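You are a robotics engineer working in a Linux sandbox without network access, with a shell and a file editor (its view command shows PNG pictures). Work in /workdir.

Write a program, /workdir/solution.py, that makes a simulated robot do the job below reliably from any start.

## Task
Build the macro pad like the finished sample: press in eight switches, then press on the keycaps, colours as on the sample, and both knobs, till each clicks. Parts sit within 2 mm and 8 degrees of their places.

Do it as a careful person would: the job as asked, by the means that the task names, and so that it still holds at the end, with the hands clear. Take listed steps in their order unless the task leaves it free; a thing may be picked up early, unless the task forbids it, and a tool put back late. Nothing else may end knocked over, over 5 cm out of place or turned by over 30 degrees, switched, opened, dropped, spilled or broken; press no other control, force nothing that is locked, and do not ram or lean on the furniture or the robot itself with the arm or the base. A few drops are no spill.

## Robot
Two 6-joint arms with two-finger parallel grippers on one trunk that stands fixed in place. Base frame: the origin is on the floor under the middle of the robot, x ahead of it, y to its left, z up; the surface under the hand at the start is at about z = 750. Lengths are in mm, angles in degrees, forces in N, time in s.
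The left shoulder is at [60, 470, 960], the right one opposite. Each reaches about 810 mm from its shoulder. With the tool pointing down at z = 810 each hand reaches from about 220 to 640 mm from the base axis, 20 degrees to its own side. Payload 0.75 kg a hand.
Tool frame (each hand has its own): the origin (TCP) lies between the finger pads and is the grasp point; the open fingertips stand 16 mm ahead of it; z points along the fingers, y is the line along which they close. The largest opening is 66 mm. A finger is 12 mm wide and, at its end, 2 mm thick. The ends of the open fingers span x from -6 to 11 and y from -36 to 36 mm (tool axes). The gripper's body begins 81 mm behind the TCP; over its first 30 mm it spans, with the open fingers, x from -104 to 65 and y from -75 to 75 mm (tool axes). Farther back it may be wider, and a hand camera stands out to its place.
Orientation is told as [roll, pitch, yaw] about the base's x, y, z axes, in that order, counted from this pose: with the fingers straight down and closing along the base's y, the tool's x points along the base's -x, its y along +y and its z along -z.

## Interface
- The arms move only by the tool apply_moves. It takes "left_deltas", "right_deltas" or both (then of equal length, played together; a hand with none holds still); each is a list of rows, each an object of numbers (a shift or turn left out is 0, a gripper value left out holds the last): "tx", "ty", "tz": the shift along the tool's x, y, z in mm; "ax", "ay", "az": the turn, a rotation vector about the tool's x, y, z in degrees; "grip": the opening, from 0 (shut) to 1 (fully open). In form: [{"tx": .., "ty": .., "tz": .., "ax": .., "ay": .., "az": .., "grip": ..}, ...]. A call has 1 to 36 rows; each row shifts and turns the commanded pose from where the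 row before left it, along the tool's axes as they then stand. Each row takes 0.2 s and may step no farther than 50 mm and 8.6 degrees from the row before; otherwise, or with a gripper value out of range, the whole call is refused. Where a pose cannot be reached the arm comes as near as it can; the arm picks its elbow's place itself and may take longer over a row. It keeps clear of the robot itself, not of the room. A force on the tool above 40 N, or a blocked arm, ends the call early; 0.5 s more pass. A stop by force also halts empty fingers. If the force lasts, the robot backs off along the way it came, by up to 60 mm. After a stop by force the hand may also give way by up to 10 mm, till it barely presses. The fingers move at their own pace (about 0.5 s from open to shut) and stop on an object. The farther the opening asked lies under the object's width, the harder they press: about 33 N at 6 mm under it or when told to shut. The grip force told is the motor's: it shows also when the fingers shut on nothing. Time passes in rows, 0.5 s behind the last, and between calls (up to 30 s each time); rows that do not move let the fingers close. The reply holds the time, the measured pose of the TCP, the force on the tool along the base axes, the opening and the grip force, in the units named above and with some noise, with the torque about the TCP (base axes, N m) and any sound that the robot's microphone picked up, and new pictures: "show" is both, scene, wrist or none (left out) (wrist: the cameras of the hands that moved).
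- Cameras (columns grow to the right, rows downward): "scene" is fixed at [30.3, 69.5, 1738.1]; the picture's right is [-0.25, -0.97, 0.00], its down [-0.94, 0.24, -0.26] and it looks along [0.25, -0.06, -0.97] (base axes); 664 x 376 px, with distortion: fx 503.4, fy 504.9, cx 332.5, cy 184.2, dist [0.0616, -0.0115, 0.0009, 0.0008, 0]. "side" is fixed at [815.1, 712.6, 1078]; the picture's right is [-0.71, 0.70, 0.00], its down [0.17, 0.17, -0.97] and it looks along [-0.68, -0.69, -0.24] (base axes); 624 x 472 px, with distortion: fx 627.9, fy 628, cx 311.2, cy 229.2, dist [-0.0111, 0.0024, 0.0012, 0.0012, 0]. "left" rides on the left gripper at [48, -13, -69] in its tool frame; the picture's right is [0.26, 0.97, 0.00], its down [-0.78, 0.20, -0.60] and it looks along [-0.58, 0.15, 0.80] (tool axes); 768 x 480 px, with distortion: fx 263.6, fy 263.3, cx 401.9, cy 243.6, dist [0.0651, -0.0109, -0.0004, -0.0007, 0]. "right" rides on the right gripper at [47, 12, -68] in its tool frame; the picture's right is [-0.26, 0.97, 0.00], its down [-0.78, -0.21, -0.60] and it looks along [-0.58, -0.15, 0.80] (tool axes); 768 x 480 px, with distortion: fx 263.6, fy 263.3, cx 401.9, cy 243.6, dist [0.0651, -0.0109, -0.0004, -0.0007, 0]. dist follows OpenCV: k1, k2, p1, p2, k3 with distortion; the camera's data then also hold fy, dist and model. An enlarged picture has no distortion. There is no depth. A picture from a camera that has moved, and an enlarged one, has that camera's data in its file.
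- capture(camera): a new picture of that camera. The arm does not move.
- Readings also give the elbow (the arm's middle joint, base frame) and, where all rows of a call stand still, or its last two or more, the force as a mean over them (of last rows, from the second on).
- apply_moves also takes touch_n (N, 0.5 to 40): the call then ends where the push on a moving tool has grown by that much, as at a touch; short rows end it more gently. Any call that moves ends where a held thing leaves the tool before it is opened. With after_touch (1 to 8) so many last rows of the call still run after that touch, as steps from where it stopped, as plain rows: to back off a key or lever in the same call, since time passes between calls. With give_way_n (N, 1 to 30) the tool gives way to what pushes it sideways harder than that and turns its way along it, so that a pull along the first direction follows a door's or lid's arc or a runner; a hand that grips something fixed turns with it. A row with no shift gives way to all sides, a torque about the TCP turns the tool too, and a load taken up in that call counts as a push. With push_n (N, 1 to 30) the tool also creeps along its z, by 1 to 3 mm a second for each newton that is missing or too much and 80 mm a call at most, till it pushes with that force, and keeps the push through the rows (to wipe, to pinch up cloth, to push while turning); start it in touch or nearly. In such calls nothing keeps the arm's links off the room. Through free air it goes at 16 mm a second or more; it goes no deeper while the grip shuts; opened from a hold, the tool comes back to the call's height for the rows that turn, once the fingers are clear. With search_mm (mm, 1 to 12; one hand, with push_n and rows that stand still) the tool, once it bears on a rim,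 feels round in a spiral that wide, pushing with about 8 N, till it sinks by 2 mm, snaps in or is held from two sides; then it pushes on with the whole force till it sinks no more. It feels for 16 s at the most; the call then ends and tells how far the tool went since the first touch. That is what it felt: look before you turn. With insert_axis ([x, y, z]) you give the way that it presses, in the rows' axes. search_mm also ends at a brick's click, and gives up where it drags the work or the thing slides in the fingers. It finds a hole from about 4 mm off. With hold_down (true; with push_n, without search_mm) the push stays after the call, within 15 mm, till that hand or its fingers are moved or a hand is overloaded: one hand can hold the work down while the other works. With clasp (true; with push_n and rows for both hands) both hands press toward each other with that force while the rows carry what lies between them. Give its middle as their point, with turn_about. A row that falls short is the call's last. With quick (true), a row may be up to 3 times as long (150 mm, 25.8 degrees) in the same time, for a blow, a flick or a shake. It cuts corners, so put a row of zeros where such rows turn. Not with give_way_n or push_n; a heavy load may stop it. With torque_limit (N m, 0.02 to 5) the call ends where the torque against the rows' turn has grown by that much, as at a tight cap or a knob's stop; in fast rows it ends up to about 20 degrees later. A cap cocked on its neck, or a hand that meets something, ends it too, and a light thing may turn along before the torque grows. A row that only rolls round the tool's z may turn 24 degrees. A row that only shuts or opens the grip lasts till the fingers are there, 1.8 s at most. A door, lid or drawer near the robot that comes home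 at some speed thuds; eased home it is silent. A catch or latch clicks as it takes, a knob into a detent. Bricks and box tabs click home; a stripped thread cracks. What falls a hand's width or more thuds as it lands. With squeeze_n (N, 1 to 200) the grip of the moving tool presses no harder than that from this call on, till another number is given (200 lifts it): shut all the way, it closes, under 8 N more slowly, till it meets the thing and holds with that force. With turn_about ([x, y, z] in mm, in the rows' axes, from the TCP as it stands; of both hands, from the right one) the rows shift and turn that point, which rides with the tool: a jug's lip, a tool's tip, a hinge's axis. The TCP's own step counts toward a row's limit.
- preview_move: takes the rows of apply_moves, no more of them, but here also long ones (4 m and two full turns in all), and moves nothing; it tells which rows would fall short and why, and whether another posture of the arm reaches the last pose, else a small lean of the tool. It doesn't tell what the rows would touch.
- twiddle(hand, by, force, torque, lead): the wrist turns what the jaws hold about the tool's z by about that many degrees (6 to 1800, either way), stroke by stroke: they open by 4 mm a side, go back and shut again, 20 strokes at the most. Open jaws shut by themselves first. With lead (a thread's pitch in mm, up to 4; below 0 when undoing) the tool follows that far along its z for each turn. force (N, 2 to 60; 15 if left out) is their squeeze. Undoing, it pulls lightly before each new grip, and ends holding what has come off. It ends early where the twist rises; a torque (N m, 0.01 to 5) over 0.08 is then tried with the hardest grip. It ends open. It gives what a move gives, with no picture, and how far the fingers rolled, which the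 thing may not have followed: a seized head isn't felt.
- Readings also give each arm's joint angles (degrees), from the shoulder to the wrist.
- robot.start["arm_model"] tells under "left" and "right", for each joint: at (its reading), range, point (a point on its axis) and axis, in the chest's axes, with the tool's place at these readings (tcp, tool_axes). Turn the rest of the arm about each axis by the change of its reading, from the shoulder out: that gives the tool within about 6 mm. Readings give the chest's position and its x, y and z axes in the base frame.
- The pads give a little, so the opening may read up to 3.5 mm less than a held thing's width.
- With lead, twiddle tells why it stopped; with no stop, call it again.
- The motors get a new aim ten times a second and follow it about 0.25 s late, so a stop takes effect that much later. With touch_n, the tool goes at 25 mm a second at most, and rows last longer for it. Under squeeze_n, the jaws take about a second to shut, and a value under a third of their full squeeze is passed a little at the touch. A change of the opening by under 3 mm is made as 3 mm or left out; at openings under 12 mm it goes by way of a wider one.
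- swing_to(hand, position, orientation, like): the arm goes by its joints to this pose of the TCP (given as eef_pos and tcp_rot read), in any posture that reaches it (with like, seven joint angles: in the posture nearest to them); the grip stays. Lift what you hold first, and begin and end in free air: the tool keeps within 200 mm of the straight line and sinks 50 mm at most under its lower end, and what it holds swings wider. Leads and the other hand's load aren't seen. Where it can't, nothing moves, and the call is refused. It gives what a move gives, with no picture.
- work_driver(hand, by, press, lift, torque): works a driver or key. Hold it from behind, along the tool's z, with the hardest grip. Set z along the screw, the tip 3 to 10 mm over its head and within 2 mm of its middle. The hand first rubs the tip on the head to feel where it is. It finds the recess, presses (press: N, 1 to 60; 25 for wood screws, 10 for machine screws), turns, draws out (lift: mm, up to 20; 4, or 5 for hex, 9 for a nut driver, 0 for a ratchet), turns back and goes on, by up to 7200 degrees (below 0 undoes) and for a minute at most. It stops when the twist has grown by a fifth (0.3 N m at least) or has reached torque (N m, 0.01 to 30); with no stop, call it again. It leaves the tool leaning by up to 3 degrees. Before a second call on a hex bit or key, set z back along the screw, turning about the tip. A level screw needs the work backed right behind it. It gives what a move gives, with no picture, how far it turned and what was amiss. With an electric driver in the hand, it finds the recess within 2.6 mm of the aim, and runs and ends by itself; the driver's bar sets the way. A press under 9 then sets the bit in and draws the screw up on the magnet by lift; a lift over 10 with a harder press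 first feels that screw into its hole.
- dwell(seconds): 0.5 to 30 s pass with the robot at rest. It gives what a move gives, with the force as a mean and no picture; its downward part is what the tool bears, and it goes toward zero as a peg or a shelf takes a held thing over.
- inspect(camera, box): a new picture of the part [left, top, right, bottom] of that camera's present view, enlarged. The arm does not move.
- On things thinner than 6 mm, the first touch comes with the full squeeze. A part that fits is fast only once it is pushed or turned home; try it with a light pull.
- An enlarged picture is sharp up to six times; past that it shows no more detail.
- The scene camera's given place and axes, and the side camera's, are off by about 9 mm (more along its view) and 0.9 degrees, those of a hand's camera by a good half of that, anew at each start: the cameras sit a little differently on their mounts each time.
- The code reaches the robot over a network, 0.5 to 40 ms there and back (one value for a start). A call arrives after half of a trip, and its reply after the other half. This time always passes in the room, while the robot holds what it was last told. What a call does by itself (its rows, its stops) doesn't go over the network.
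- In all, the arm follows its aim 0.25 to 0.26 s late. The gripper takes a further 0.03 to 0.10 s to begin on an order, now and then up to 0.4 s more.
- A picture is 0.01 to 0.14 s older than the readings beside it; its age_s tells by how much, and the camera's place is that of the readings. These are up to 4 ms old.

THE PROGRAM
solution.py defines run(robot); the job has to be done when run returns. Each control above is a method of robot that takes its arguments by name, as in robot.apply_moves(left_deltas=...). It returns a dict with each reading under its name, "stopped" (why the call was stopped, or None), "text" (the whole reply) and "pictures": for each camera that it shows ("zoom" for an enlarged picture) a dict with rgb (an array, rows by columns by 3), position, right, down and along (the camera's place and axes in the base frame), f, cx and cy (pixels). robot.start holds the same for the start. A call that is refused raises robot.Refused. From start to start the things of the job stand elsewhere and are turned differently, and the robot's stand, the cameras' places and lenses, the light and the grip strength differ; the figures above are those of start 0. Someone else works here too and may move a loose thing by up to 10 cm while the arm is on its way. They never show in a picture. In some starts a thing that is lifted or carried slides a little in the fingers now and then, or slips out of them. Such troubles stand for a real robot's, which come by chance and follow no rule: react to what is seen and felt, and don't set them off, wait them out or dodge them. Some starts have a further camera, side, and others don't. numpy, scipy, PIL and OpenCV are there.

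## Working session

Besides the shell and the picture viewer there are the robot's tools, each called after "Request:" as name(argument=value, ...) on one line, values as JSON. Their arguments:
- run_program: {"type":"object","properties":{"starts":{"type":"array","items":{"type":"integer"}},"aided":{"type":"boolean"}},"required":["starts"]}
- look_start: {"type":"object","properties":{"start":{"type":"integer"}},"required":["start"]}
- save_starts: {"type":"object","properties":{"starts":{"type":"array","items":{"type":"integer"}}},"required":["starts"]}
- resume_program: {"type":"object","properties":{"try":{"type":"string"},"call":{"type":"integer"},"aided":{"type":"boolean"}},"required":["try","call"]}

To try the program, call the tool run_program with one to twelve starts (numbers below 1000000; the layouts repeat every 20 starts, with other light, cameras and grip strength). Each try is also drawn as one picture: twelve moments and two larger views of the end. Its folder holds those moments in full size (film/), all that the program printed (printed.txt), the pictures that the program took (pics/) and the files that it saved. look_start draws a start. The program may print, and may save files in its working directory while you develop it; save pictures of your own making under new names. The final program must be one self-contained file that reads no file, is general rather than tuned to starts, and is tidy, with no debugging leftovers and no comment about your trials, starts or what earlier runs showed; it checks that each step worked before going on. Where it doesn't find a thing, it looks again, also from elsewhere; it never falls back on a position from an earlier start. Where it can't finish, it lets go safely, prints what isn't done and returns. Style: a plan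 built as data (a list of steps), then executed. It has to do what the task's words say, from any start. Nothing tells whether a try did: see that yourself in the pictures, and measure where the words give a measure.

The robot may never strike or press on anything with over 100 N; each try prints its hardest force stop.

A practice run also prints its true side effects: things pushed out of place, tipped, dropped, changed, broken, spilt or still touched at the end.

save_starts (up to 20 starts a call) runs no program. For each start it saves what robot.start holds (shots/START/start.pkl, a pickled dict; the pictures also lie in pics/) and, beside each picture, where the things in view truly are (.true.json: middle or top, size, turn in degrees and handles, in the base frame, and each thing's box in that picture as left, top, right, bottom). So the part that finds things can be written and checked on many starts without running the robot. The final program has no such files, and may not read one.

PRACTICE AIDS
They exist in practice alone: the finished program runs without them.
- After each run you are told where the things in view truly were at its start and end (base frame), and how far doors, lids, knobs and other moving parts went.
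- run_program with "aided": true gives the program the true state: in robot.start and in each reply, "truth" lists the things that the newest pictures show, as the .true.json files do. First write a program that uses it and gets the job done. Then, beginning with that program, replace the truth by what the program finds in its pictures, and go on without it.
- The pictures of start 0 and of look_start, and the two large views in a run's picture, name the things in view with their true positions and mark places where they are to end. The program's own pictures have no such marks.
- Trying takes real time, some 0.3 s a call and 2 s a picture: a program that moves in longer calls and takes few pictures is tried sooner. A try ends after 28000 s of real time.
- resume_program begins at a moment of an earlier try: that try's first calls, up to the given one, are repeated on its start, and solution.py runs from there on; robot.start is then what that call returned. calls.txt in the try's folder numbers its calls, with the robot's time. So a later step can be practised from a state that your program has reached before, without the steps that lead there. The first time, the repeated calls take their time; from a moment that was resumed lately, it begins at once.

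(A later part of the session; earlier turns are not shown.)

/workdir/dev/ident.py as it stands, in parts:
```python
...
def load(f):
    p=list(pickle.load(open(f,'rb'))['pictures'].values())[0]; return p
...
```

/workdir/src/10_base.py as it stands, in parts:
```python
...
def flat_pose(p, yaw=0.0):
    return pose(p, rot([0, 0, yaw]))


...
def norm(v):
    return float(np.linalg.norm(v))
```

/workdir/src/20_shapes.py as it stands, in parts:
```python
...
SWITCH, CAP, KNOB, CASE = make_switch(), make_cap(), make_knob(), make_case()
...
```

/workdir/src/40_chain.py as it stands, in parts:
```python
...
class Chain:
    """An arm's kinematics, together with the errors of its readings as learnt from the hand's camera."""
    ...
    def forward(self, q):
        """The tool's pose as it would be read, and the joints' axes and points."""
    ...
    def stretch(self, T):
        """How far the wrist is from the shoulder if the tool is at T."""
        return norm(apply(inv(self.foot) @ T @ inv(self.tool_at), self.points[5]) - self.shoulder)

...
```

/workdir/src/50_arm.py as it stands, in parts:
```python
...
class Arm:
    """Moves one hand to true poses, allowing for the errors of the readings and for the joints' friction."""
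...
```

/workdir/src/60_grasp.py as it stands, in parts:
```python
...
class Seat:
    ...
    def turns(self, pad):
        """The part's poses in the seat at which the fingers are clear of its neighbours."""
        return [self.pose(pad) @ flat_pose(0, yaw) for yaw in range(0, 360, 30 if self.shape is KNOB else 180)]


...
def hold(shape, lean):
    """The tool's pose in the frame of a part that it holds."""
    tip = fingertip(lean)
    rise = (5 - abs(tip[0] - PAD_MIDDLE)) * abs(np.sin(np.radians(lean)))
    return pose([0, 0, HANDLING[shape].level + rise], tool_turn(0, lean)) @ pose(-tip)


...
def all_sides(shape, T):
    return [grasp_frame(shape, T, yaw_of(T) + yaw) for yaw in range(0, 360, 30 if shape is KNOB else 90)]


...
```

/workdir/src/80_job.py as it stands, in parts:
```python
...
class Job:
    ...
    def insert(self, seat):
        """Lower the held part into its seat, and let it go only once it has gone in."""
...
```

```bash
cd /workdir && grep -v "snap" runs/026_start1/log.txt | head -150 | cut -c1-180
```

```text
   resync right 0.0 travel
   resync left 3.5 travel
   resync left 7.8 travel
calibrated left t 20.9 n 8 misfit 2.6 [-0.   -0.11 -0.07 -1.74  0.03 -0.4   1.53 -1.77 12.03  0.03 -0.04  0.09]
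   resync right 31.1 travel
calibrated right t 51.1 n 8 misfit 2.5 [ 0.02  0.03 -0.41 -0.81 -2.39  2.87  0.76  5.74 -5.19  0.34  0.01 -0.09]
pads {'case': '[513.1  44.4 768. ] yaw -92 tilt 0', 'sample': '[ 511.8 -144.   768. ] yaw -90 tilt 0'} frame [ 3.2   0.75  0.    0.    0.   -0.36]
colours [[-1.0, 0.0], [0.2, -0.98], [-0.04, -0.07], [0.99, -0.11], [1.0, -0.09], [-0.06, -0.05], [-1.0, -0.0], [0.2, -0.98]]
scan [ 625 -270] 330 15 False t 61.9 loose 0
scan [ 455 -270] 330 15 False t 64.2 loose 0
scan [ 285 -270] 330 15 False t 69.5 loose 4
scan [285   0] 330 15 False t 74.5 loose 5
scan [455   0] 330 15 False t 77.8 loose 8
scan [625   0] 330 15 False t 82.8 loose 12
scan [625 270] 330 15 False t 85.6 loose 14
scan [455 270] 330 15 False t 93.4 loose 15
scan [285 270] 330 15 False t 102.6 loose 17
scan [285 540] 330 15 False t 105.8 loose 17
scan [455 540] 330 15 False t 109.5 loose 17
scan [625 540] 330 15 False t 111.9 loose 17
scan [330. 147. 758.] 180 -15 True t 113.5 loose 17
search done t 123.2 lacking []
    cap [ 428.8 -296.3  749.8] yaw 58 tilt 1 m 0.08 [-1.  0.]
    cap [ 403.8 -190.4  756.7] yaw 53 tilt 1 m 0.18 [-1.   -0.01]
    cap [ 476.9 -246.1  748.1] yaw 60 tilt 1 m 0.10 [ 0.99 -0.1 ]
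    cap [ 482.8 -290.4  751.3] yaw 49 tilt 1 m 0.19 [-0.02 -0.1 ]
    cap [ 330.  -175.2  755.8] yaw 6 tilt 1 m 0.04 [ 1.  -0.1]
    switch [384.  -81.1 755.8] yaw 36 tilt 0 m 0.12 
    switch [339.2  64.1 752.6] yaw 11 tilt 1 m 0.20 
    cap [393.    8.3 750.3] yaw 42 tilt 1 m 0.18 [-0.06 -0.06]
    cap [384.  157.6 749.4] yaw 47 tilt 1 m 0.17 [ 0.16 -0.99]
    cap [422.2  69.7 749.9] yaw 3 tilt 1 m 0.20 [ 0.17 -0.98]
    switch [352.3 104.6 752.7] yaw -10 tilt 0 m 0.27 
    switch [429.6  11.2 752.1] yaw -11 tilt 1 m 0.22 
    switch [609.7 111.1 752.8] yaw 46 tilt 0 m 0.28 
    switch [602.7 -27.7 753.3] yaw 65 tilt 0 m 0.30 
    switch [615.7 235.7 751.2] yaw 4 tilt 1 m 0.19 
    knob [420.4 334.9 749.9] yaw -2 tilt 0 m 0.23 
    switch [490.6 324.5 753.1] yaw 33 tilt 1 m 0.20 
    knob [330.8 147.2 750.1] yaw 9 tilt 0 m 0.20 
PICK switch [339.2  64.1 752.6] yaw 11 tilt 1 by left lean 8 yaw 11 strain 2.5 t 123.2 call 149
   held 14.5 [0.8 0.  0.1] t 129.8
INSERT switch 1 t 129.8
     lined miss [0.13 0.06] h 2.1 tries 0.0 stretch 557 tilt 11
     F0 at -0.16 -0.01 3.70 f [-1.7  2.   5.5] op 14.5
     F3 at -0.50 -0.24 3.39 f [-2.7  3.1  8. ] op 14.5
     F6 at -1.39 -0.55 1.50 f [ 4.7 -1.6  7. ] op 14.5
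PRESS switch 1 t 141.9
   resync left 141.9 travel
     lined miss [-0.41  0.  ] h 1.0 tries 0.0 stretch 569 tilt 0
     F0 at 0.11 -0.32 17.76 f [ 1.3 -0.4  1.4] op 0.3
     F3 at -0.41 -0.78 16.44 f [-7.8  6.5  4.4] op 0.4
     F6 at -0.31 -0.68 16.14 f [-5.3  5.3  7.9] op 0.4
     F9 at -0.35 -0.61 16.04 f [ 2.6 -1.6 11.5] op 0.4
     F12 at -0.05 -0.40 15.14 f [ 1.2 -0.9 12.4] op 0.4
PICK switch [490.6 324.5 753.1] yaw 33 tilt 1 by left lean 8 yaw -147 strain 4.9 t 153.6 call 178
   resync left 153.6 travel
   held 14.5 [-0.5  0.   0.2] t 167.6
INSERT switch 2 t 167.6
     lined miss [0.2  0.51] h 2.4 tries 2.1 stretch 569 tilt 13
     F0 at -0.17 -0.03 4.22 f [-2.6  2.1  3.5] op 14.5
     F3 at -1.24 -0.56 1.51 f [-7.7  7.   5. ] op 14.5
     F6 at -1.24 -0.56 1.51 f [-6.4  5.5  8.4] op 14.5
PRESS switch 2 t 187.5
     lined miss [-0.44  0.53] h 3.2 tries 0.0 stretch 573 tilt 8
     F0 at -0.29 -0.82 16.75 f [-7.6  6.8  3.4] op 0.0
     F3 at -0.29 -0.82 16.75 f [-6.3  4.8  5.2] op 0.0
     F6 at -0.07 -0.30 15.45 f [ 4.4 -3.7 10.3] op 0.0
PICK switch [352.3 104.6 752.7] yaw -10 tilt 0 by left lean 8 yaw -100 strain 8.5 t 194.5 call 208
   held 14.5 [-0.2 -0.  -1.2] t 207.3
INSERT switch 3 t 207.3
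     lined miss [0.03 0.14] h 2.7 tries 1.1 stretch 582 tilt 12
     F0 at -0.31 -0.75 3.57 f [-3.2  3.7  2. ] op 14.5
     F3 at -1.05 -0.80 2.56 f [-6.8  5.7  5.4] op 14.5
     F6 at -1.05 -0.69 2.46 f [ 5.1 -3.5 10.9] op 14.5
PRESS switch 3 t 223.7
     lined miss [ 0.26 -0.55] h 5.0 tries 0.0 stretch 585 tilt 8
     F0 at -0.41 -1.35 16.61 f [-12.4  10.4   1.3] op 0.0
     F3 at -0.51 -1.46 16.41 f [-8.9  9.1  5.1] op 0.0
     F6 at -0.39 -0.94 15.31 f [ 7.8 -6.7 12.6] op 0.0
PICK switch [429.6  11.2 752.1] yaw -11 tilt 1 by left lean 22 yaw 169 strain 17.2 t 231.2 call 236
   held 14.5 [-0.3 -0.  -0.3] t 245.5
INSERT switch 4 t 245.5
     lined miss [0.4  0.31] h 2.3 tries 1.0 stretch 577 tilt 26
     F0 at -0.84 0.41 3.39 f [-7.9  5.   5. ] op 14.5
     F3 at -0.75 0.28 3.28 f [-2.9  1.9  6.7] op 14.5
     F6 at -0.46 -0.42 1.78 f [ 3.1 -2.5 11.1] op 14.5
PRESS switch 4 t 265.3
     lined miss [-0.3   0.36] h 2.1 tries 1.0 stretch 582 tilt 22
     F0 at -0.51 -0.54 16.61 f [-7.   6.6  3.8] op 0.0
     F3 at -0.65 -0.43 16.21 f [-4.1  4.9  6.2] op 0.0
     F6 at -0.74 -0.31 16.22 f [ 4.8 -1.8 10.8] op 0.0
     F9 at -1.03 -0.44 14.82 f [ 4.6 -2.4 14. ] op 0.0
spots [(1.3, [352.0, 15.0]), (1.4, [350.0, -2.0]), (4.1, [335.0, -52.0]), (4.7, [425.0, -8.0]), (8.3, [348.0, -103.0])]
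PICK switch [384.  -81.1 755.8] yaw 36 tilt 0 by right lean 0 yaw 36 strain 0.3 t 283.0 call 269
   held 14.5 [ 0.6  0.  -0.3] t 290.6
PUT [347.  -2. 769.] lean 0 part [350.6  -2.  750.3] yaw 180 tilt 0 t 290.6
     F2 at 342.86 1.92 748.77 f [ -5.5 -11.4   3.9] op 14.5
PICK switch [615.7 235.7 751.2] yaw 4 tilt 1 by left lean 29 yaw -176 strain 26.5 t 302.4 call 282
   resync right 302.4 travel
   resync left 309.4 travel
   held 14.5 [ 0.1 -0.   0.2] t 320.4
INSERT switch 5 t 320.4
     lined miss [-0.22 -0.13] h 2.7 tries 4.1 stretch 588 tilt 26
     F0 at 0.08 -0.18 3.96 f [-7.8  5.4  4. ] op 14.5
     F3 at 0.41 0.01 3.56 f [-7.2  4.   6. ] op 14.5
     F6 at 0.51 -0.03 2.26 f [-8.6  4.4  7.8] op 14.5
PRESS switch 5 t 344.8
     lined miss [ 0.94 -0.3 ] h 4.3 tries 2.1 stretch 577 tilt 22
     F0 at -0.07 0.22 17.26 f [-9.3  6.8  2.5] op 0.0
     F3 at -0.61 -0.14 17.04 f [-8.8  6.6  5. ] op 0.0
     F6 at -1.07 -0.37 16.92 f [-7.1  4.5  6.3] op 0.0
     F9 at -1.34 -0.62 16.50 f [-7.8  4.9 10.5] op 0.0
     F12 at -1.77 -1.28 15.48 f [-1.4  2.4 10.8] op 0.0
press home switch 6: no hand can bring a part to switch 6
RECOVER t 359.5 call 320 [(array([536.,  96., 822.]), 0.0), (array([ 271., -470., 1005.]), 66.0)]
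press home switch 6: no hand can bring a part to switch 6
RECOVER t 359.5 call 320 [(array([536.,  96., 822.]), 0.0), (array([ 271., -470., 1005.]), 66.0)]
press home switch 6: no hand can bring a part to switch 6
RECOVER t 359.5 call 320 [(array([536.,  96., 822.]), 0.0), (array([ 271., -470., 1005.]), 66.0)]
press home switch 6: no hand can bring a part to switch 6
RECOVER t 359.5 call 320 [(array([536.,  96., 822.]), 0.0), (array([ 271., -470., 1005.]), 66.0)]
press home switch 6: no hand can bring a part to switch 6
RECOVER t 359.5 call 320 [(array([536.,  96., 822.]), 0.0), (array([ 271., -470., 1005.]), 66.0)]
press home switch 6: no hand can bring a part to switch 6
RECOVER t 359.5 call 320 [(array([536.,  96., 822.]), 0.0), (array([ 271., -470., 1005.]), 66.0)]
press home switch 6: no hand can bring a part to switch 6
RECOVER t 359.5 call 320 [(array([536.,  96., 822.]), 0.0), (array([ 271., -470., 1005.]), 66.0)]
press home switch 6: no hand can bring a part to switch 6
RECOVER t 359.5 call 320 [(array([536.,  96., 822.]), 0.0), (array([ 271., -470., 1005.]), 66.0)]
press home switch 6: no hand can bring a part to switch 6
RECOVER t 359.5 call 320 [(array([536.,  96., 822.]), 0.0), (array([ 271., -470., 1005.]), 66.0)]
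press home switch 6: no hand can bring a part to switch 6
Not done: press home switch 6; press home switch 7; press home switch 8; press home cap 1; press home cap 2; press home cap 3; press home cap 4; press home cap 5; press home cap 6;
END t 365.2 calls 321 clicks 5
```

View /workdir/runs/026_start1/film.png

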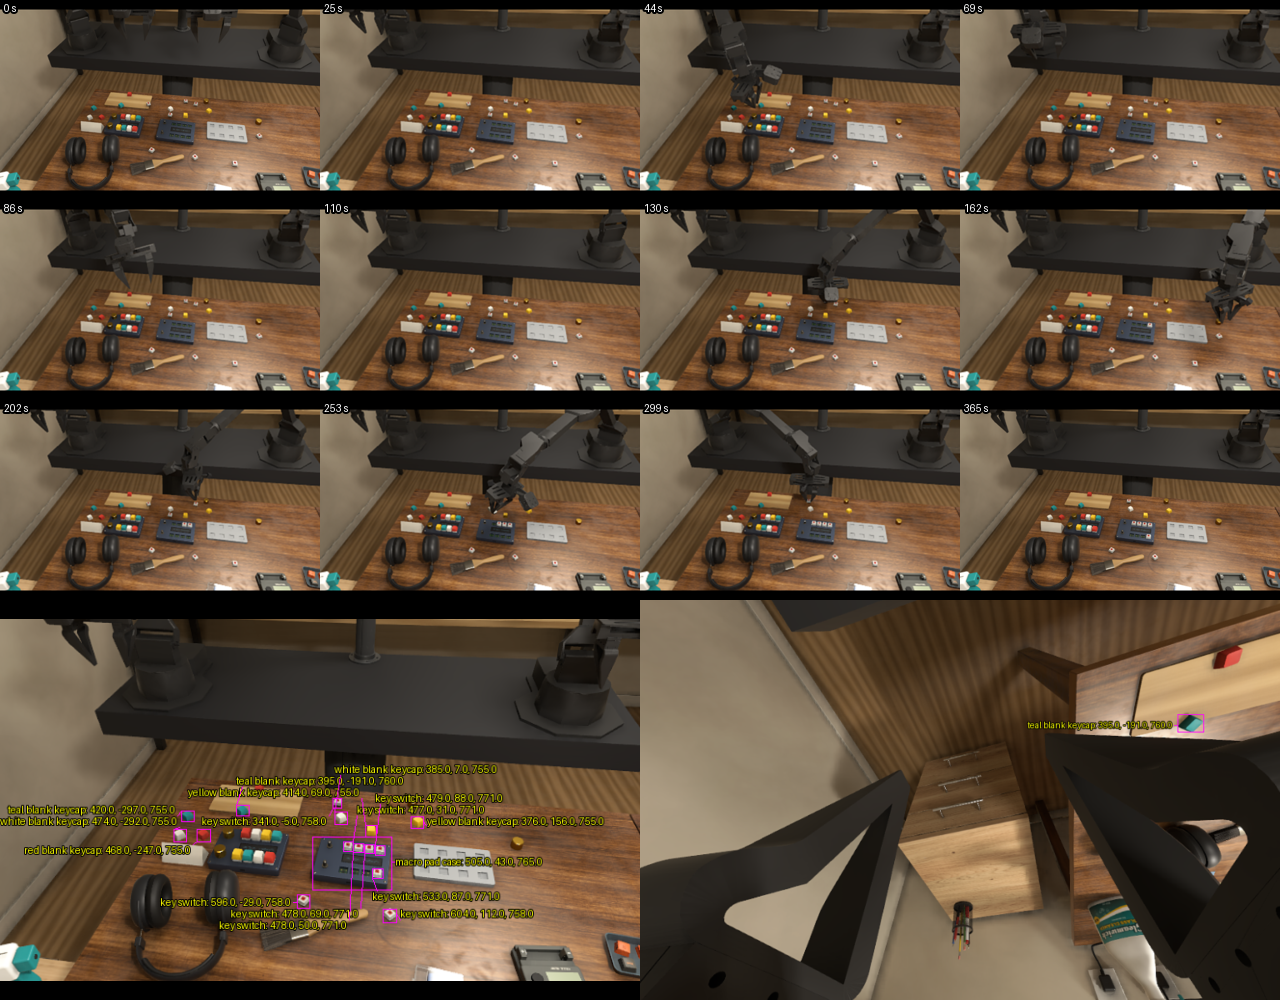

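```bash
cd /workdir && cat dev/core.py && ls shots | head -50 | tr '\n' ' ' && cat > /tmp/r.py <<'E'
import sys; sys.path.insert(0,'dev')
from core import *
import pickle,json,glob
st=pickle.load(open('shots/1/start.pkl','rb'))
c=Chain(st,'left')
print(c.points.round(1),c.axes.round(2),c.range,c.at,c.tool_at.round(2))
print('upper',norm(c.points[2]-c.points[1]),'fore',norm(c.points[4]-c.points[2]),'wrist-tcp',norm(c.tool_at[:3,3]-c.points[4]),norm(c.tool_at[:3,3]-c.points[5]))
for e in np.arange(-120,120,5):
    q=c.at.copy(); q[2]=e
    T=c.forward(q)[0]; print(e,round(c.stretch(T),1),end='; ')
print()
for d in sorted(glob.glob('shots/*'),key=lambda s:int(s.split('/')[1])):
    f=glob.glob(d+'/**/*scene*.true.json',recursive=True)
    if not f: continue
    j=json.load(open(f[0])); j=j if isinstance(j,list) else j.get('things',j)
    for t in j:
        if 'case' in t.get('name',''): print(d,{k:v for k,v in t.items() if k not in('box','name')})
E
python3 /tmp/r.py
```

```text
import glob,sys,pickle,time
sys.path.insert(0,'/workdir/dev')
for f in sorted(glob.glob('/workdir/src/[0-8]*.py')): exec(compile(open(f).read(),f,'exec'),globals())
from plot import grid,panel
np.set_printoptions(suppress=True,linewidth=200,precision=2)
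def cam_of(p):
    u,_,vt=np.linalg.svd(np.array([p['right'],p['down'],p['along']]).T); return pose(p['position'],u@vt)
def show(view,items,blockers=(),z=1,crop=None,txt=''):
    im=cv2.resize(view.rgb[...,::-1],None,fx=z,fy=z,interpolation=cv2.INTER_AREA if z<1 else cv2.INTER_CUBIC).copy()
    for k,(shape,T) in enumerate(items):
        rows=shape.samples(T,view.eye); P=apply(T,rows[:,:3]); P=P[~view.covered(P,[b for b in blockers if b[1] is not T])]
        for u in (view.project(P)+.5)*z-.5:
            if abs(u).max()<5000: cv2.circle(im,(int(u[0]*16),int(u[1]*16)),13,[(0,255,0),(255,0,255),(255,255,0)][k%3],-1,cv2.LINE_AA,4)
    if crop:
        c=(view.project(apply(items[0][1],items[0][0].centre))*z).astype(int); c=np.clip(c,crop,np.maximum(crop,np.array(im.shape[1::-1])-crop)); im=im[c[1]-crop:c[1]+crop,c[0]-crop:c[0]+crop].copy()
    cv2.putText(im,txt,(3,14),0,.45,(0,0,0),3);cv2.putText(im,txt,(3,14),0,.45,(255,255,0))
    return im
0 1 10 11 12 13 14 15 16 17 18 19 2 3 4 5 6 7 8 9 [[  60.1  470.1  912. ]
 [  60.1  470.1  960. ]
 [ 147.7  358.8 1231.1]
 [ 271.3  201.6 1232. ]
 [ 333.2  123.  1232.5]
 [ 332.2  124.3 1127.8]] [[ 0.    0.   -1.  ]
 [ 0.79  0.62  0.  ]
 [ 0.79  0.62  0.  ]
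 [-0.62  0.79 -0.  ]
 [ 0.79  0.62  0.  ]
 [ 0.01 -0.01  1.  ]] [[-175.  175.]
 [-104.   70.]
 [   2.  178.]
 [-175.  175.]
 [-105.  126.]
 [-175.  175.]] [51.79 16.36 73.37 -0.01 91.14 51.67] [[  -1.      0.     -0.01  331.43]
 [   0.      1.      0.01  125.43]
 [   0.01    0.01   -1.   1032.8 ]
 [   0.      0.      0.      1.  ]]
upper 305.8703320036122 fore 300.00634993279726 wrist-tcp 199.72253252950708 95.00973634317695
-120 348.3; -115 370.5; -110 391.9; -105 412.5; -100 432.4; -95 451.5; -90 469.7; -85 487.0; -80 503.4; -75 518.8; -70 533.2; -65 546.7; -60 559.1; -55 570.4; -50 580.6; -45 589.7; -40 597.7; -35 604.6; -30 610.3; -25 614.9; -20 618.3; -15 620.5; -10 621.5; -5 621.4; 0 620.0; 5 617.5; 10 613.8; 15 609.0; 20 603.0; 25 595.8; 30 587.5; 35 578.1; 40 567.6; 45 556.0; 50 543.3; 55 529.6; 60 514.9; 65 499.3; 70 482.6; 75 465.1; 80 446.7; 85 427.4; 90 407.3; 95 386.4; 100 364.8; 105 342.5; 110 319.6; 115 296.1; 
shots/0 {'centre': [411.0, 113.0, 765.0], 'size': [128.0, 92.0, 31.0], 'yaw': -81.0, 'tilt': 0, 'foot_top_z': [750.0, 781.0]}
shots/1 {'centre': [505.0, 42.0, 765.0], 'size': [128.0, 92.0, 31.0], 'yaw': -92.0, 'tilt': 0, 'foot_top_z': [750.0, 781.0]}
shots/2 {'centre': [398.0, 114.0, 765.0], 'size': [128.0, 92.0, 31.0], 'yaw': -82.0, 'tilt': 0, 'foot_top_z': [750.0, 781.0]}
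shots/3 {'centre': [501.0, 86.0, 765.0], 'size': [128.0, 92.0, 31.0], 'yaw': -90.0, 'tilt': 0, 'foot_top_z': [750.0, 781.0]}
shots/4 {'centre': [418.0, 154.0, 765.0], 'size': [128.0, 92.0, 31.0], 'yaw': -86.0, 'tilt': 0, 'foot_top_z': [750.0, 781.0]}
shots/5 {'centre': [445.0, 230.0, 765.0], 'size': [128.0, 92.0, 31.0], 'yaw': -90.0, 'tilt': 0, 'foot_top_z': [750.0, 781.0]}
shots/6 {'centre': [391.0, 165.0, 765.0], 'size': [128.0, 92.0, 31.0], 'yaw': -172.0, 'tilt': 0, 'foot_top_z': [750.0, 781.0]}
shots/7 {'centre': [395.0, 30.0, 765.0], 'size': [128.0, 92.0, 31.0], 'yaw': -90.0, 'tilt': 0, 'foot_top_z': [750.0, 781.0]}
shots/8 {'centre': [397.0, 84.0, 765.0], 'size': [128.0, 92.0, 31.0], 'yaw': -88.0, 'tilt': 0, 'foot_top_z': [750.0, 781.0]}
shots/9 {'centre': [430.0, 76.0, 765.0], 'size': [128.0, 92.0, 31.0], 'yaw': 89.0, 'tilt': 0, 'foot_top_z': [750.0, 781.0]}
shots/10 {'centre': [379.0, 10.0, 765.0], 'size': [128.0, 92.0, 31.0], 'yaw': 10.0, 'tilt': 0, 'foot_top_z': [750.0, 781.0]}
shots/11 {'centre': [453.0, 10.0, 765.0], 'size': [128.0, 92.0, 31.0], 'yaw': -83.0, 'tilt': 0, 'foot_top_z': [750.0, 781.0]}
shots/12 {'centre': [318.0, 114.0, 765.0], 'size': [128.0, 92.0, 31.0], 'yaw': 40.0, 'tilt': 0, 'foot_top_z': [750.0, 781.0]}
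shots/13 {'centre': [462.0, 51.0, 765.0], 'size': [128.0, 92.0, 31.0], 'yaw': -86.0, 'tilt': 0, 'foot_top_z': [750.0, 781.0]}
shots/14 {'centre': [417.0, 91.0, 765.0], 'size': [128.0, 92.0, 31.0], 'yaw': -90.0, 'tilt': 0, 'foot_top_z': [750.0, 781.0]}
shots/15 {'centre': [516.0, 142.0, 765.0], 'size': [128.0, 92.0, 31.0], 'yaw': -99.0, 'tilt': 0, 'foot_top_z': [750.0, 781.0]}
shots/16 {'centre': [435.0, 153.0, 765.0], 'size': [128.0, 92.0, 31.0], 'yaw': -87.0, 'tilt': 0, 'foot_top_z': [750.0, 781.0]}
shots/17 {'centre': [495.0, 80.0, 765.0], 'size': [128.0, 92.0, 31.0], 'yaw': -90.0, 'tilt': 0, 'foot_top_z': [750.0, 781.0]}
shots/18 {'centre': [396.0, 164.0, 765.0], 'size': [128.0, 92.0, 31.0], 'yaw': -92.0, 'tilt': 0, 'foot_top_z': [750.0, 781.0]}
shots/19 {'centre': [396.0, 119.0, 765.0], 'size': [128.0, 92.0, 31.0], 'yaw': 90.0, 'tilt': 0, 'foot_top_z': [750.0, 781.0]}
```

```bash
cd /workdir && sed -i 's/inv(self.tool_at), self.points\[5\]) - self.shoulder)/inv(self.tool_at), self.points[4]) - self.shoulder)/' src/40_chain.py && grep -n "points\[4\]" src/40_chain.py && cat > /tmp/r.py <<'E'
import sys; sys.path.insert(0,'dev')
from core import *
import pickle,json,glob
class R:
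    def __init__(s,st): s.start=st
rows=[]
for n in range(20):
    st=pickle.load(open(f'shots/{n}/start.pkl','rb'))
    arms=[Arm(R(st),s) for s in ('left','right')]
    things={}
    for f in glob.glob(f'shots/{n}/**/*.true.json',recursive=True):
        j=json.load(open(f)); j=j if isinstance(j,list) else j.get('things',j)
        for t in j:
            if 'centre' in t: things[(t['name'],tuple(t['centre']))]=t
    def need(shape,poses):
        out=[]
        for L in (0,15,29,36,43,50):
            out.append(min(a.chain.stretch(P@hold(shape,l)) for a in arms for P in poses for l in (L,-L)))
        return np.array(out)
    s=f'{n:2d} '
    for t in things.values():
        if 'case' in t['name']:
            pad=flat_pose([*t['centre'][:2],768],t['yaw'])
            w=max((need(SWITCH,Seat(SWITCH,i).turns(pad)) for i in range(8)),key=lambda v:v[3])
            s+=f'seat {w.round()} '
    ps=[]
    for t in things.values():
        if 'case' not in t['name']:
            sh=SWITCH if 'switch' in t['name'] else CAP
            T=flat_pose([*t['centre'][:2],750],t['yaw']); ps.append((need(sh,all_sides(sh,T)),t['centre'][:2]))
    ps.sort(key=lambda p:-p[0][2])
    print(s,len(ps),[(p[0].round().astype(int).tolist(),p[1]) for p in ps[:2] if p[0][0]>570])
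E
python3 /tmp/r.py
```

```text
138:        return norm(apply(inv(self.foot) @ T @ inv(self.tool_at), self.points[4]) - self.shoulder)
 0 seat [524. 483. 448. 433. 420. 411.]  15 []
 1 seat [644. 610. 583. 571. 561. 554.]  15 [([692, 644, 601, 582, 566, 552], [596.0, -29.0]), ([648, 596, 549, 528, 510, 495], [604.0, 112.0])]
 2 seat [515. 473. 438. 423. 411. 401.]  15 []
 3 seat [612. 579. 552. 540. 531. 525.]  15 [([628, 591, 561, 548, 537, 528], [489.0, -8.0]), ([654, 601, 554, 532, 513, 497], [658.0, 198.0])]
 4 seat [504. 468. 439. 427. 418. 411.]  15 [([601, 560, 526, 511, 499, 489], [500.0, 57.0])]
 5 seat [482. 456. 438. 431. 427. 424.]  15 []
 6 seat [498. 465. 438. 427. 419. 413.]  15 []
 7 seat [577. 536. 502. 487. 475. 465.]  15 [([618, 566, 520, 500, 481, 466], [489.0, -21.0]), ([613, 560, 512, 491, 472, 456], [480.0, 19.0])]
 8 seat [537. 498. 465. 451. 440. 431.]  15 [([601, 564, 532, 519, 509, 500], [478.0, 35.0])]
 9 seat [590. 552. 520. 507. 496. 487.]  15 [([627, 583, 545, 528, 514, 502], [667.0, 303.0]), ([575, 522, 475, 454, 435, 420], [521.0, 121.0])]
10 seat [540. 518. 502. 496. 493. 491.]  15 [([590, 538, 492, 471, 454, 439], [536.0, 117.0])]
11 seat [628. 585. 548. 532. 518. 507.]  15 [([628, 578, 534, 514, 497, 483], [579.0, 112.0])]
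12 seat [466. 467. 472. 477. 482. 489.]  15 []
13 seat [606. 567. 533. 519. 507. 498.]  15 [([583, 530, 482, 460, 442, 426], [576.0, 193.0])]
14 seat [546. 510. 479. 467. 456. 449.]  15 [([591, 539, 493, 472, 454, 439], [559.0, 147.0])]
15 seat [590. 569. 553. 547. 543. 541.]  15 [([686, 633, 585, 563, 544, 528], [699.0, 213.0]), ([608, 555, 507, 486, 467, 451], [650.0, 312.0])]
16 seat [518. 483. 456. 445. 436. 430.]  15 []
17 seat [611. 577. 550. 538. 529. 522.]  15 [([634, 597, 566, 553, 542, 534], [567.0, 86.0])]
18 seat [482. 450. 425. 415. 408. 403.]  15 [([612, 559, 513, 492, 473, 458], [497.0, 38.0])]
19 seat [536. 498. 466. 453. 442. 434.]  15 [([638, 587, 543, 523, 505, 491], [501.0, 5.0]), ([577, 523, 476, 454, 436, 420], [399.0, 0.0])]
```

```bash
cd /workdir && grep -v "snap cal\|^scan" runs/026_start11/log.txt | awk '/INSERT switch 5/{p=1} p' | head -120 | cut -c1-220
```

```text
INSERT switch 5 t 414.7
  snap 89 see_load switch 0.45 v0.82 [473.5  60.7 800.6] yaw 97 tilt 3 moved [-0.6  0.5 -1.2  3.   2.9  0.2] t 423.2
  snap 90 case 0.63 v0.50 [451.5  16.4 767.8] yaw -83 tilt 0 moved [-0.95  2.6  -0.34  0.19 -0.19 -0.1 ] sd [0.08 0.07 0.25 0.34 0.28 0.14]
     lined miss [0.45 0.17] h 1.0 tries 3.1 stretch 568 tilt 11
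     F0 at -0.66 1.13 2.94 f [-6.9  5.9  1.8] op 14.4
     F3 at -0.65 1.23 2.84 f [-9.5  7.3  6.9] op 14.4
     F6 at -0.50 1.39 2.54 f [ 2.9 -3.9 13.7] op 14.4
PRESS switch 5 t 436.4
  snap 91 case 0.67 v0.48 [451.4  16.2 768. ] yaw -83 tilt 0 moved [ 0.01 -0.18  0.14 -0.23  0.09  0.14] sd [0.07 0.07 0.21 0.27 0.25 0.12]
  snap 92 check_seated switch 0.62 v1.00 [474.7  64.8 766.4] yaw -84 tilt 21 moved [  2.4   0.6   3.4   3.1 -20.5  -1.2] t 436.4
press home switch 5: the part doesn't sit in switch 5
RECOVER t 436.4 call 417 [(array([476.,  70., 819.]), 20.5), (array([ 273., -473., 1009.]), 65.7)]
  snap 93 spots [472.  64. 760.]
  snap 94 id switch 0.27 v1.00 [555.  76. 766.] t141 at [547.  76. 759.] fl 750.0
  snap 95 id switch 0.35 v1.00 [454. 156. 754.] t114 at [463. 154. 759.] fl 750.0
  snap 96 id switch 0.67 v1.00 [426.   1. 765.] t1 at [426.   1. 777.] fl 768.0
  snap 97 id switch 0.67 v1.00 [426.   1. 765.] t1 at [426.   1. 777.] fl 778.0
  snap 98 id switch 0.68 v1.00 [424.  20. 765.] t0 at [424.  20. 777.] fl 768.0
  snap 99 id switch 0.68 v1.00 [424.  20. 765.] t0 at [424.  20. 777.] fl 778.0
  snap 100 id switch 0.65 v1.00 [419.  57. 765.] t0 at [419.  57. 777.] fl 768.0
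  snap 101 id switch 0.65 v1.00 [419.  57. 765.] t0 at [419.  57. 777.] fl 778.0
  snap 102 id switch 0.64 v1.00 [422.  38. 765.] t0 at [421.  38. 777.] fl 768.0
  snap 103 id switch 0.64 v1.00 [422.  38. 765.] t0 at [421.  38. 777.] fl 778.0
  snap 104 id switch 0.67 v1.00 [475.  65. 768.] t21 at [471.  64. 777.] fl 768.0
  snap 105 id switch 0.38 v1.00 [471.  68. 778.] t24 at [471.  64. 777.] fl 778.0
PICK switch [474.6  64.6 768. ] yaw 6 tilt 21 by left lean 8 yaw 96 strain 8.7 t 441.3 call 426
  snap 106 confirm switch 0.60 v1.00 [475.   64.9 766.2] yaw 6 tilt 21 moved [ 0.4  0.4 -1.7 -0.2 -0.4 -0.1] t 457.1
  snap 107 pick switch 0.51 v1.00 [475.   64.9 766. ] yaw 6 tilt 21 moved [-0.  -0.1 -0.3 -0.2 -0.2 -0.1] t 458.9
  snap 108 pick switch 0.53 v1.00 [475.   64.9 766.3] yaw 6 tilt 21 moved [ 0.   0.   0.3  0.1  0.4 -0.4] t 460.4
   held 14.4 [ 0.6  0.  -0.4] t 461.4
INSERT switch 5 t 461.4
  snap 109 see_load switch 0.43 v0.90 [470.9  65.9 796.7] yaw 99 tilt 13 moved [ -0.6   1.   -1.4   3.4 -12.    1.7] t 463.1
  snap 110 case 0.63 v0.49 [450.7  17.4 767.7] yaw -81 tilt 0 moved [-0.69  1.23 -0.33  0.03 -0.02  1.08] sd [0.07 0.07 0.23 0.3  0.27 0.12]
     lined miss [-0.23  0.69] h 2.7 tries 4.1 stretch 584 tilt 15
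     F0 at -0.02 0.39 3.84 f [-12.5   9.6   2.4] op 14.4
     F3 at -0.03 0.56 3.83 f [-13.5  11.    7.2] op 14.4
     F6 at -0.01 0.55 3.73 f [-10.3   8.1   7.6] op 14.4
PRESS switch 5 t 477.8
  snap 111 case 0.68 v0.44 [450.8  17.3 767.7] yaw -82 tilt 0 moved [ 0.17 -0.08 -0.01  0.11  0.05 -0.1 ] sd [0.07 0.07 0.22 0.28 0.25 0.13]
  snap 112 check_seated switch 0.23 v1.00 [472.7  66.2 768.8] yaw -78 tilt 17 moved [  1.9   0.4   6.1 -10.8 -13.5   4.6] t 479.5
press home switch 5: the part doesn't sit in switch 5
RECOVER t 479.5 call 450 [(array([472.,  69., 816.]), 20.5), (array([ 273., -473., 1009.]), 65.7)]
  snap 113 spots [471.  66. 760.]
  snap 114 id switch 0.26 v1.00 [470. 162. 761.] t79 at [463. 157. 759.] fl 750.0
  snap 115 id switch 0.45 v1.00 [452. 171. 754.] t107 at [453. 178. 759.] fl 750.0
  snap 116 id switch 0.66 v1.00 [426.   2. 765.] t1 at [426.   3. 777.] fl 768.0
  snap 117 id switch 0.66 v1.00 [426.   2. 765.] t1 at [426.   3. 777.] fl 778.0
  snap 118 id switch 0.68 v1.00 [423.  20. 765.] t1 at [423.  21. 777.] fl 768.0
  snap 119 id switch 0.68 v1.00 [423.  20. 765.] t1 at [423.  21. 777.] fl 778.0
  snap 120 id switch 0.64 v1.00 [417.  58. 765.] t0 at [418.  58. 777.] fl 768.0
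  snap 121 id switch 0.64 v1.00 [417.  58. 765.] t0 at [418.  58. 777.] fl 778.0
  snap 122 id switch 0.65 v1.00 [420.  39. 765.] t0 at [421.  40. 777.] fl 768.0
  snap 123 id switch 0.65 v1.00 [420.  39. 765.] t0 at [421.  40. 777.] fl 778.0
  snap 124 id switch 0.56 v1.00 [472.  66. 769.] t21 at [471.  68. 777.] fl 768.0
  snap 125 id switch 0.48 v1.00 [471.  64. 777.] t29 at [471.  68. 777.] fl 778.0
PICK switch [472.2  65.7 769.1] yaw 16 tilt 21 by left lean 8 yaw -74 strain 6.6 t 484.4 call 459
  snap 126 confirm switch 0.59 v1.00 [473.7  65.5 768.4] yaw 17 tilt 25 moved [ 1.4 -0.2 -0.7  1.3 -4.9  0.5] t 497.4
  snap 127 pick switch 0.58 v1.00 [473.6  65.7 768.1] yaw 17 tilt 24 moved [-0.1  0.2 -0.3  0.6  0.3  0.1] t 499.2
  snap 128 pick switch 0.65 v1.00 [473.6  65.5 768.1] yaw 17 tilt 24 moved [-0.  -0.2  0.1  0.   0.2 -0. ] t 500.6
  snap 129 pick switch 0.67 v1.00 [473.4  65.8 768. ] yaw 17 tilt 24 moved [-0.2  0.3 -0.2 -0.  -0.1  0. ] t 502.0
   held 14.4 [ 1.3 -0.  -0.3] t 503.0
INSERT switch 5 t 503.0
  snap 130 see_load switch 0.38 v0.82 [469.8  68.9 797.5] yaw 97 tilt 8 moved [ 0.   2.7 -2.2 -2.6  7.3 -1.5] t 509.2
  snap 131 see_load switch 0.42 v0.88 [470.8  62.8 799.7] yaw 101 tilt 29 moved [  1.1  -3.5  -0.1 -28.3   3.7  -0. ] t 509.2
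  snap 132 case 0.68 v0.47 [450.7  17.4 768. ] yaw -81 tilt 0 moved [-0.05  0.12  0.28 -0.1  -0.16  0.01] sd [0.07 0.06 0.22 0.29 0.26 0.11]
press home switch 5: the left hand can't get to [471.  71. 812.]
RECOVER t 509.2 call 472 [(array([470.,  72., 819.]), 14.4), (array([ 273., -473., 1009.]), 65.7)]
PUT [471.  65. 787.] lean 8 part [470.9  69.1 766.5] yaw -71 tilt 14 t 509.2
     F2 at 465.45 64.26 766.27 f [-7.2  8.2  3.8] op 14.4
  snap 133 spots [469.  70. 760.]
  snap 134 id cap 0.34 v1.00 [458. 162. 754.] t22 at [463. 156. 759.] fl 750.0
  snap 135 id switch 0.66 v1.00 [426.   2. 765.] t1 at [426.   3. 777.] fl 768.0
  snap 136 id switch 0.66 v1.00 [426.   2. 765.] t1 at [426.   3. 777.] fl 778.0
  snap 137 id switch 0.64 v1.00 [417.  58. 765.] t0 at [418.  58. 777.] fl 768.0
  snap 138 id switch 0.64 v1.00 [417.  58. 765.] t0 at [418.  58. 777.] fl 778.0
  snap 139 id switch 0.63 v1.00 [420.  39. 765.] t0 at [421.  40. 777.] fl 768.0
  snap 140 id switch 0.63 v1.00 [420.  39. 765.] t0 at [421.  40. 777.] fl 778.0
  snap 141 id switch 0.66 v1.00 [423.  20. 765.] t0 at [424.  21. 777.] fl 768.0
  snap 142 id switch 0.66 v1.00 [423.  20. 765.] t0 at [424.  21. 777.] fl 778.0
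  snap 143 id switch 0.69 v1.00 [470.  66. 766.] t1 at [470.  66. 777.] fl 768.0
  snap 144 id switch 0.69 v1.00 [470.  66. 766.] t1 at [470.  66. 777.] fl 778.0
PICK switch [470.5  65.7 765.7] yaw 9 tilt 1 by left lean 8 yaw 99 strain 14.9 t 524.1 call 486
  snap 145 confirm switch 0.63 v1.00 [470.4  66.1 764.3] yaw 9 tilt 0 moved [-0.   0.4 -1.4 -0.   0.5 -0.1] t 533.7
  snap 146 pick switch 0.52 v1.00 [470.3  66.1 764.2] yaw 9 tilt 1 moved [-0.1  0.  -0.1 -0.4 -0.2 -0. ] t 535.5
  snap 147 pick switch 0.59 v1.00 [470.4  66.  764.4] yaw 9 tilt 0 moved [ 0.  -0.1  0.2  0.1 -0.   0. ] t 536.8
   held 14.4 [0.1 0.  1.1] t 537.8
INSERT switch 5 t 537.8
  snap 148 see_load switch 0.44 v0.78 [469.5  66.3 799.2] yaw 99 tilt 3 moved [-1.4  1.4 -1.5  3.4  1.9  0.4] t 539.6
  snap 149 case 0.66 v0.48 [449.7  18.3 767.9] yaw -80 tilt 0 moved [-1.01  0.88 -0.13 -0.06  0.07  1.  ] sd [0.08 0.07 0.25 0.32 0.28 0.13]
     lined miss [ 0.   -0.16] h 4.5 tries 5.1 stretch 563 tilt 12
     F0 at -0.77 -0.66 2.73 f [-8.4  7.3  2.2] op 14.4
     F3 at -1.03 -0.52 2.33 f [-7.9  9.   7. ] op 14.4
     F6 at -1.87 -0.66 0.41 f [-7.2  7.2  7. ] op 14.4
PRESS switch 5 t 555.9
  snap 150 case 0.67 v0.44 [449.7  18.4 768. ] yaw -80 tilt 0 moved [ 0.1   0.14  0.03 -0.12  0.11  0.29] sd [0.07 0.07 0.21 0.27 0.25 0.12]
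  snap 151 check_seated switch 0.67 v1.00 [468.6  67.8 764.3] yaw -80 tilt 0 moved [-0.   0.4  1.6  0.6  0.   0.3] t 555.9
     lined miss [ 0.13 -0.56] h 1.6 tries 2.0 stretch 568 tilt 8
     F0 at 0.78 -0.20 18.16 f [-7.8  6.1  3.7] op 0.0
     F3 at 0.81 -0.06 18.13 f [-2.5  2.3  4.9] op 0.0
     F6 at 0.84 0.01 17.82 f [-4.6  4.3  9.2] op 0.0
   !! 566.3 ['heard: snap'] None [468.  70. 796.]
     F9 at 0.70 0.07 16.79 f [-7.2  6.5 10.1] op 0.0
PICK switch [497.3 211.  750.2] yaw 76 tilt 1 by left lean 8 yaw -104 strain 8.6 t 567.6 call 519
  snap 152 confirm switch 0.65 v1.00 [497.6 209.6 750.5] yaw 76 tilt 1 moved [ 0.3 -1.4  0.2  1.5 -0.9  0. ] t 575.1
  snap 153 pick switch 0.62 v1.00 [497.4 209.6 750.5] yaw 76 tilt 0 moved [-0.2 -0.1  0.  -0.3  0.2 -0.1] t 576.9
  snap 154 pick switch 0.68 v1.00 [497.5 209.8 750.6] yaw 76 tilt 0 moved [0.  0.3 0.1 0.1 0.  0. ] t 578.3
   held 14.4 [ 2.2 -0.  -0.4] t 579.3
INSERT switch 6 t 579.3
  snap 155 see_load switch 0.57 v0.84 [471.8  50.  797.8] yaw 100 tilt 1 moved [ 0.3  1.  -1.1 -0.2 -0.2  0.1] t 586.5
  snap 156 case 0.70 v0.41 [449.7  18.4 768. ] yaw -80 tilt 0 moved [-0.02  0.01 -0.01  0.25 -0.11 -0.16] sd [0.08 0.06 0.23 0.26 0.29 0.13]
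     lined miss [0.22 0.13] h 2.7 tries 2.0 stretch 585 tilt 7
     F0 at -0.28 0.36 3.62 f [-5.1  5.   2.5] op 14.4
     F3 at -0.92 -0.73 2.50 f [ 0.6 -1.2  3.5] op 14.4
     F6 at -0.96 -0.60 1.42 f [ 8.3 -8.3 11. ] op 14.4
PRESS switch 6 t 597.8
  snap 157 case 0.63 v0.38 [449.2  18.5 767.6] yaw -80 tilt 0 moved [-0.44  0.02 -0.36  0.28  0.21 -0.09] sd [0.09 0.07 0.24 0.28 0.31 0.16]
  snap 158 check_seated switch 0.67 v1.00 [471.4  49.  764.3] yaw -80 tilt 0 moved [-0.2  0.4  1.6 -0.3 -0.1  0.2] t 597.8
     lined miss [-0.47 -0.96] h 2.3 tries 5.1 stretch 574 tilt 15
     F0 at 1.29 -0.77 18.17 f [-4.2  4.5  3.2] op 0.0
     F3 at 1.20 -0.54 17.96 f [-3.7  3.8  4.1] op 0.0
```

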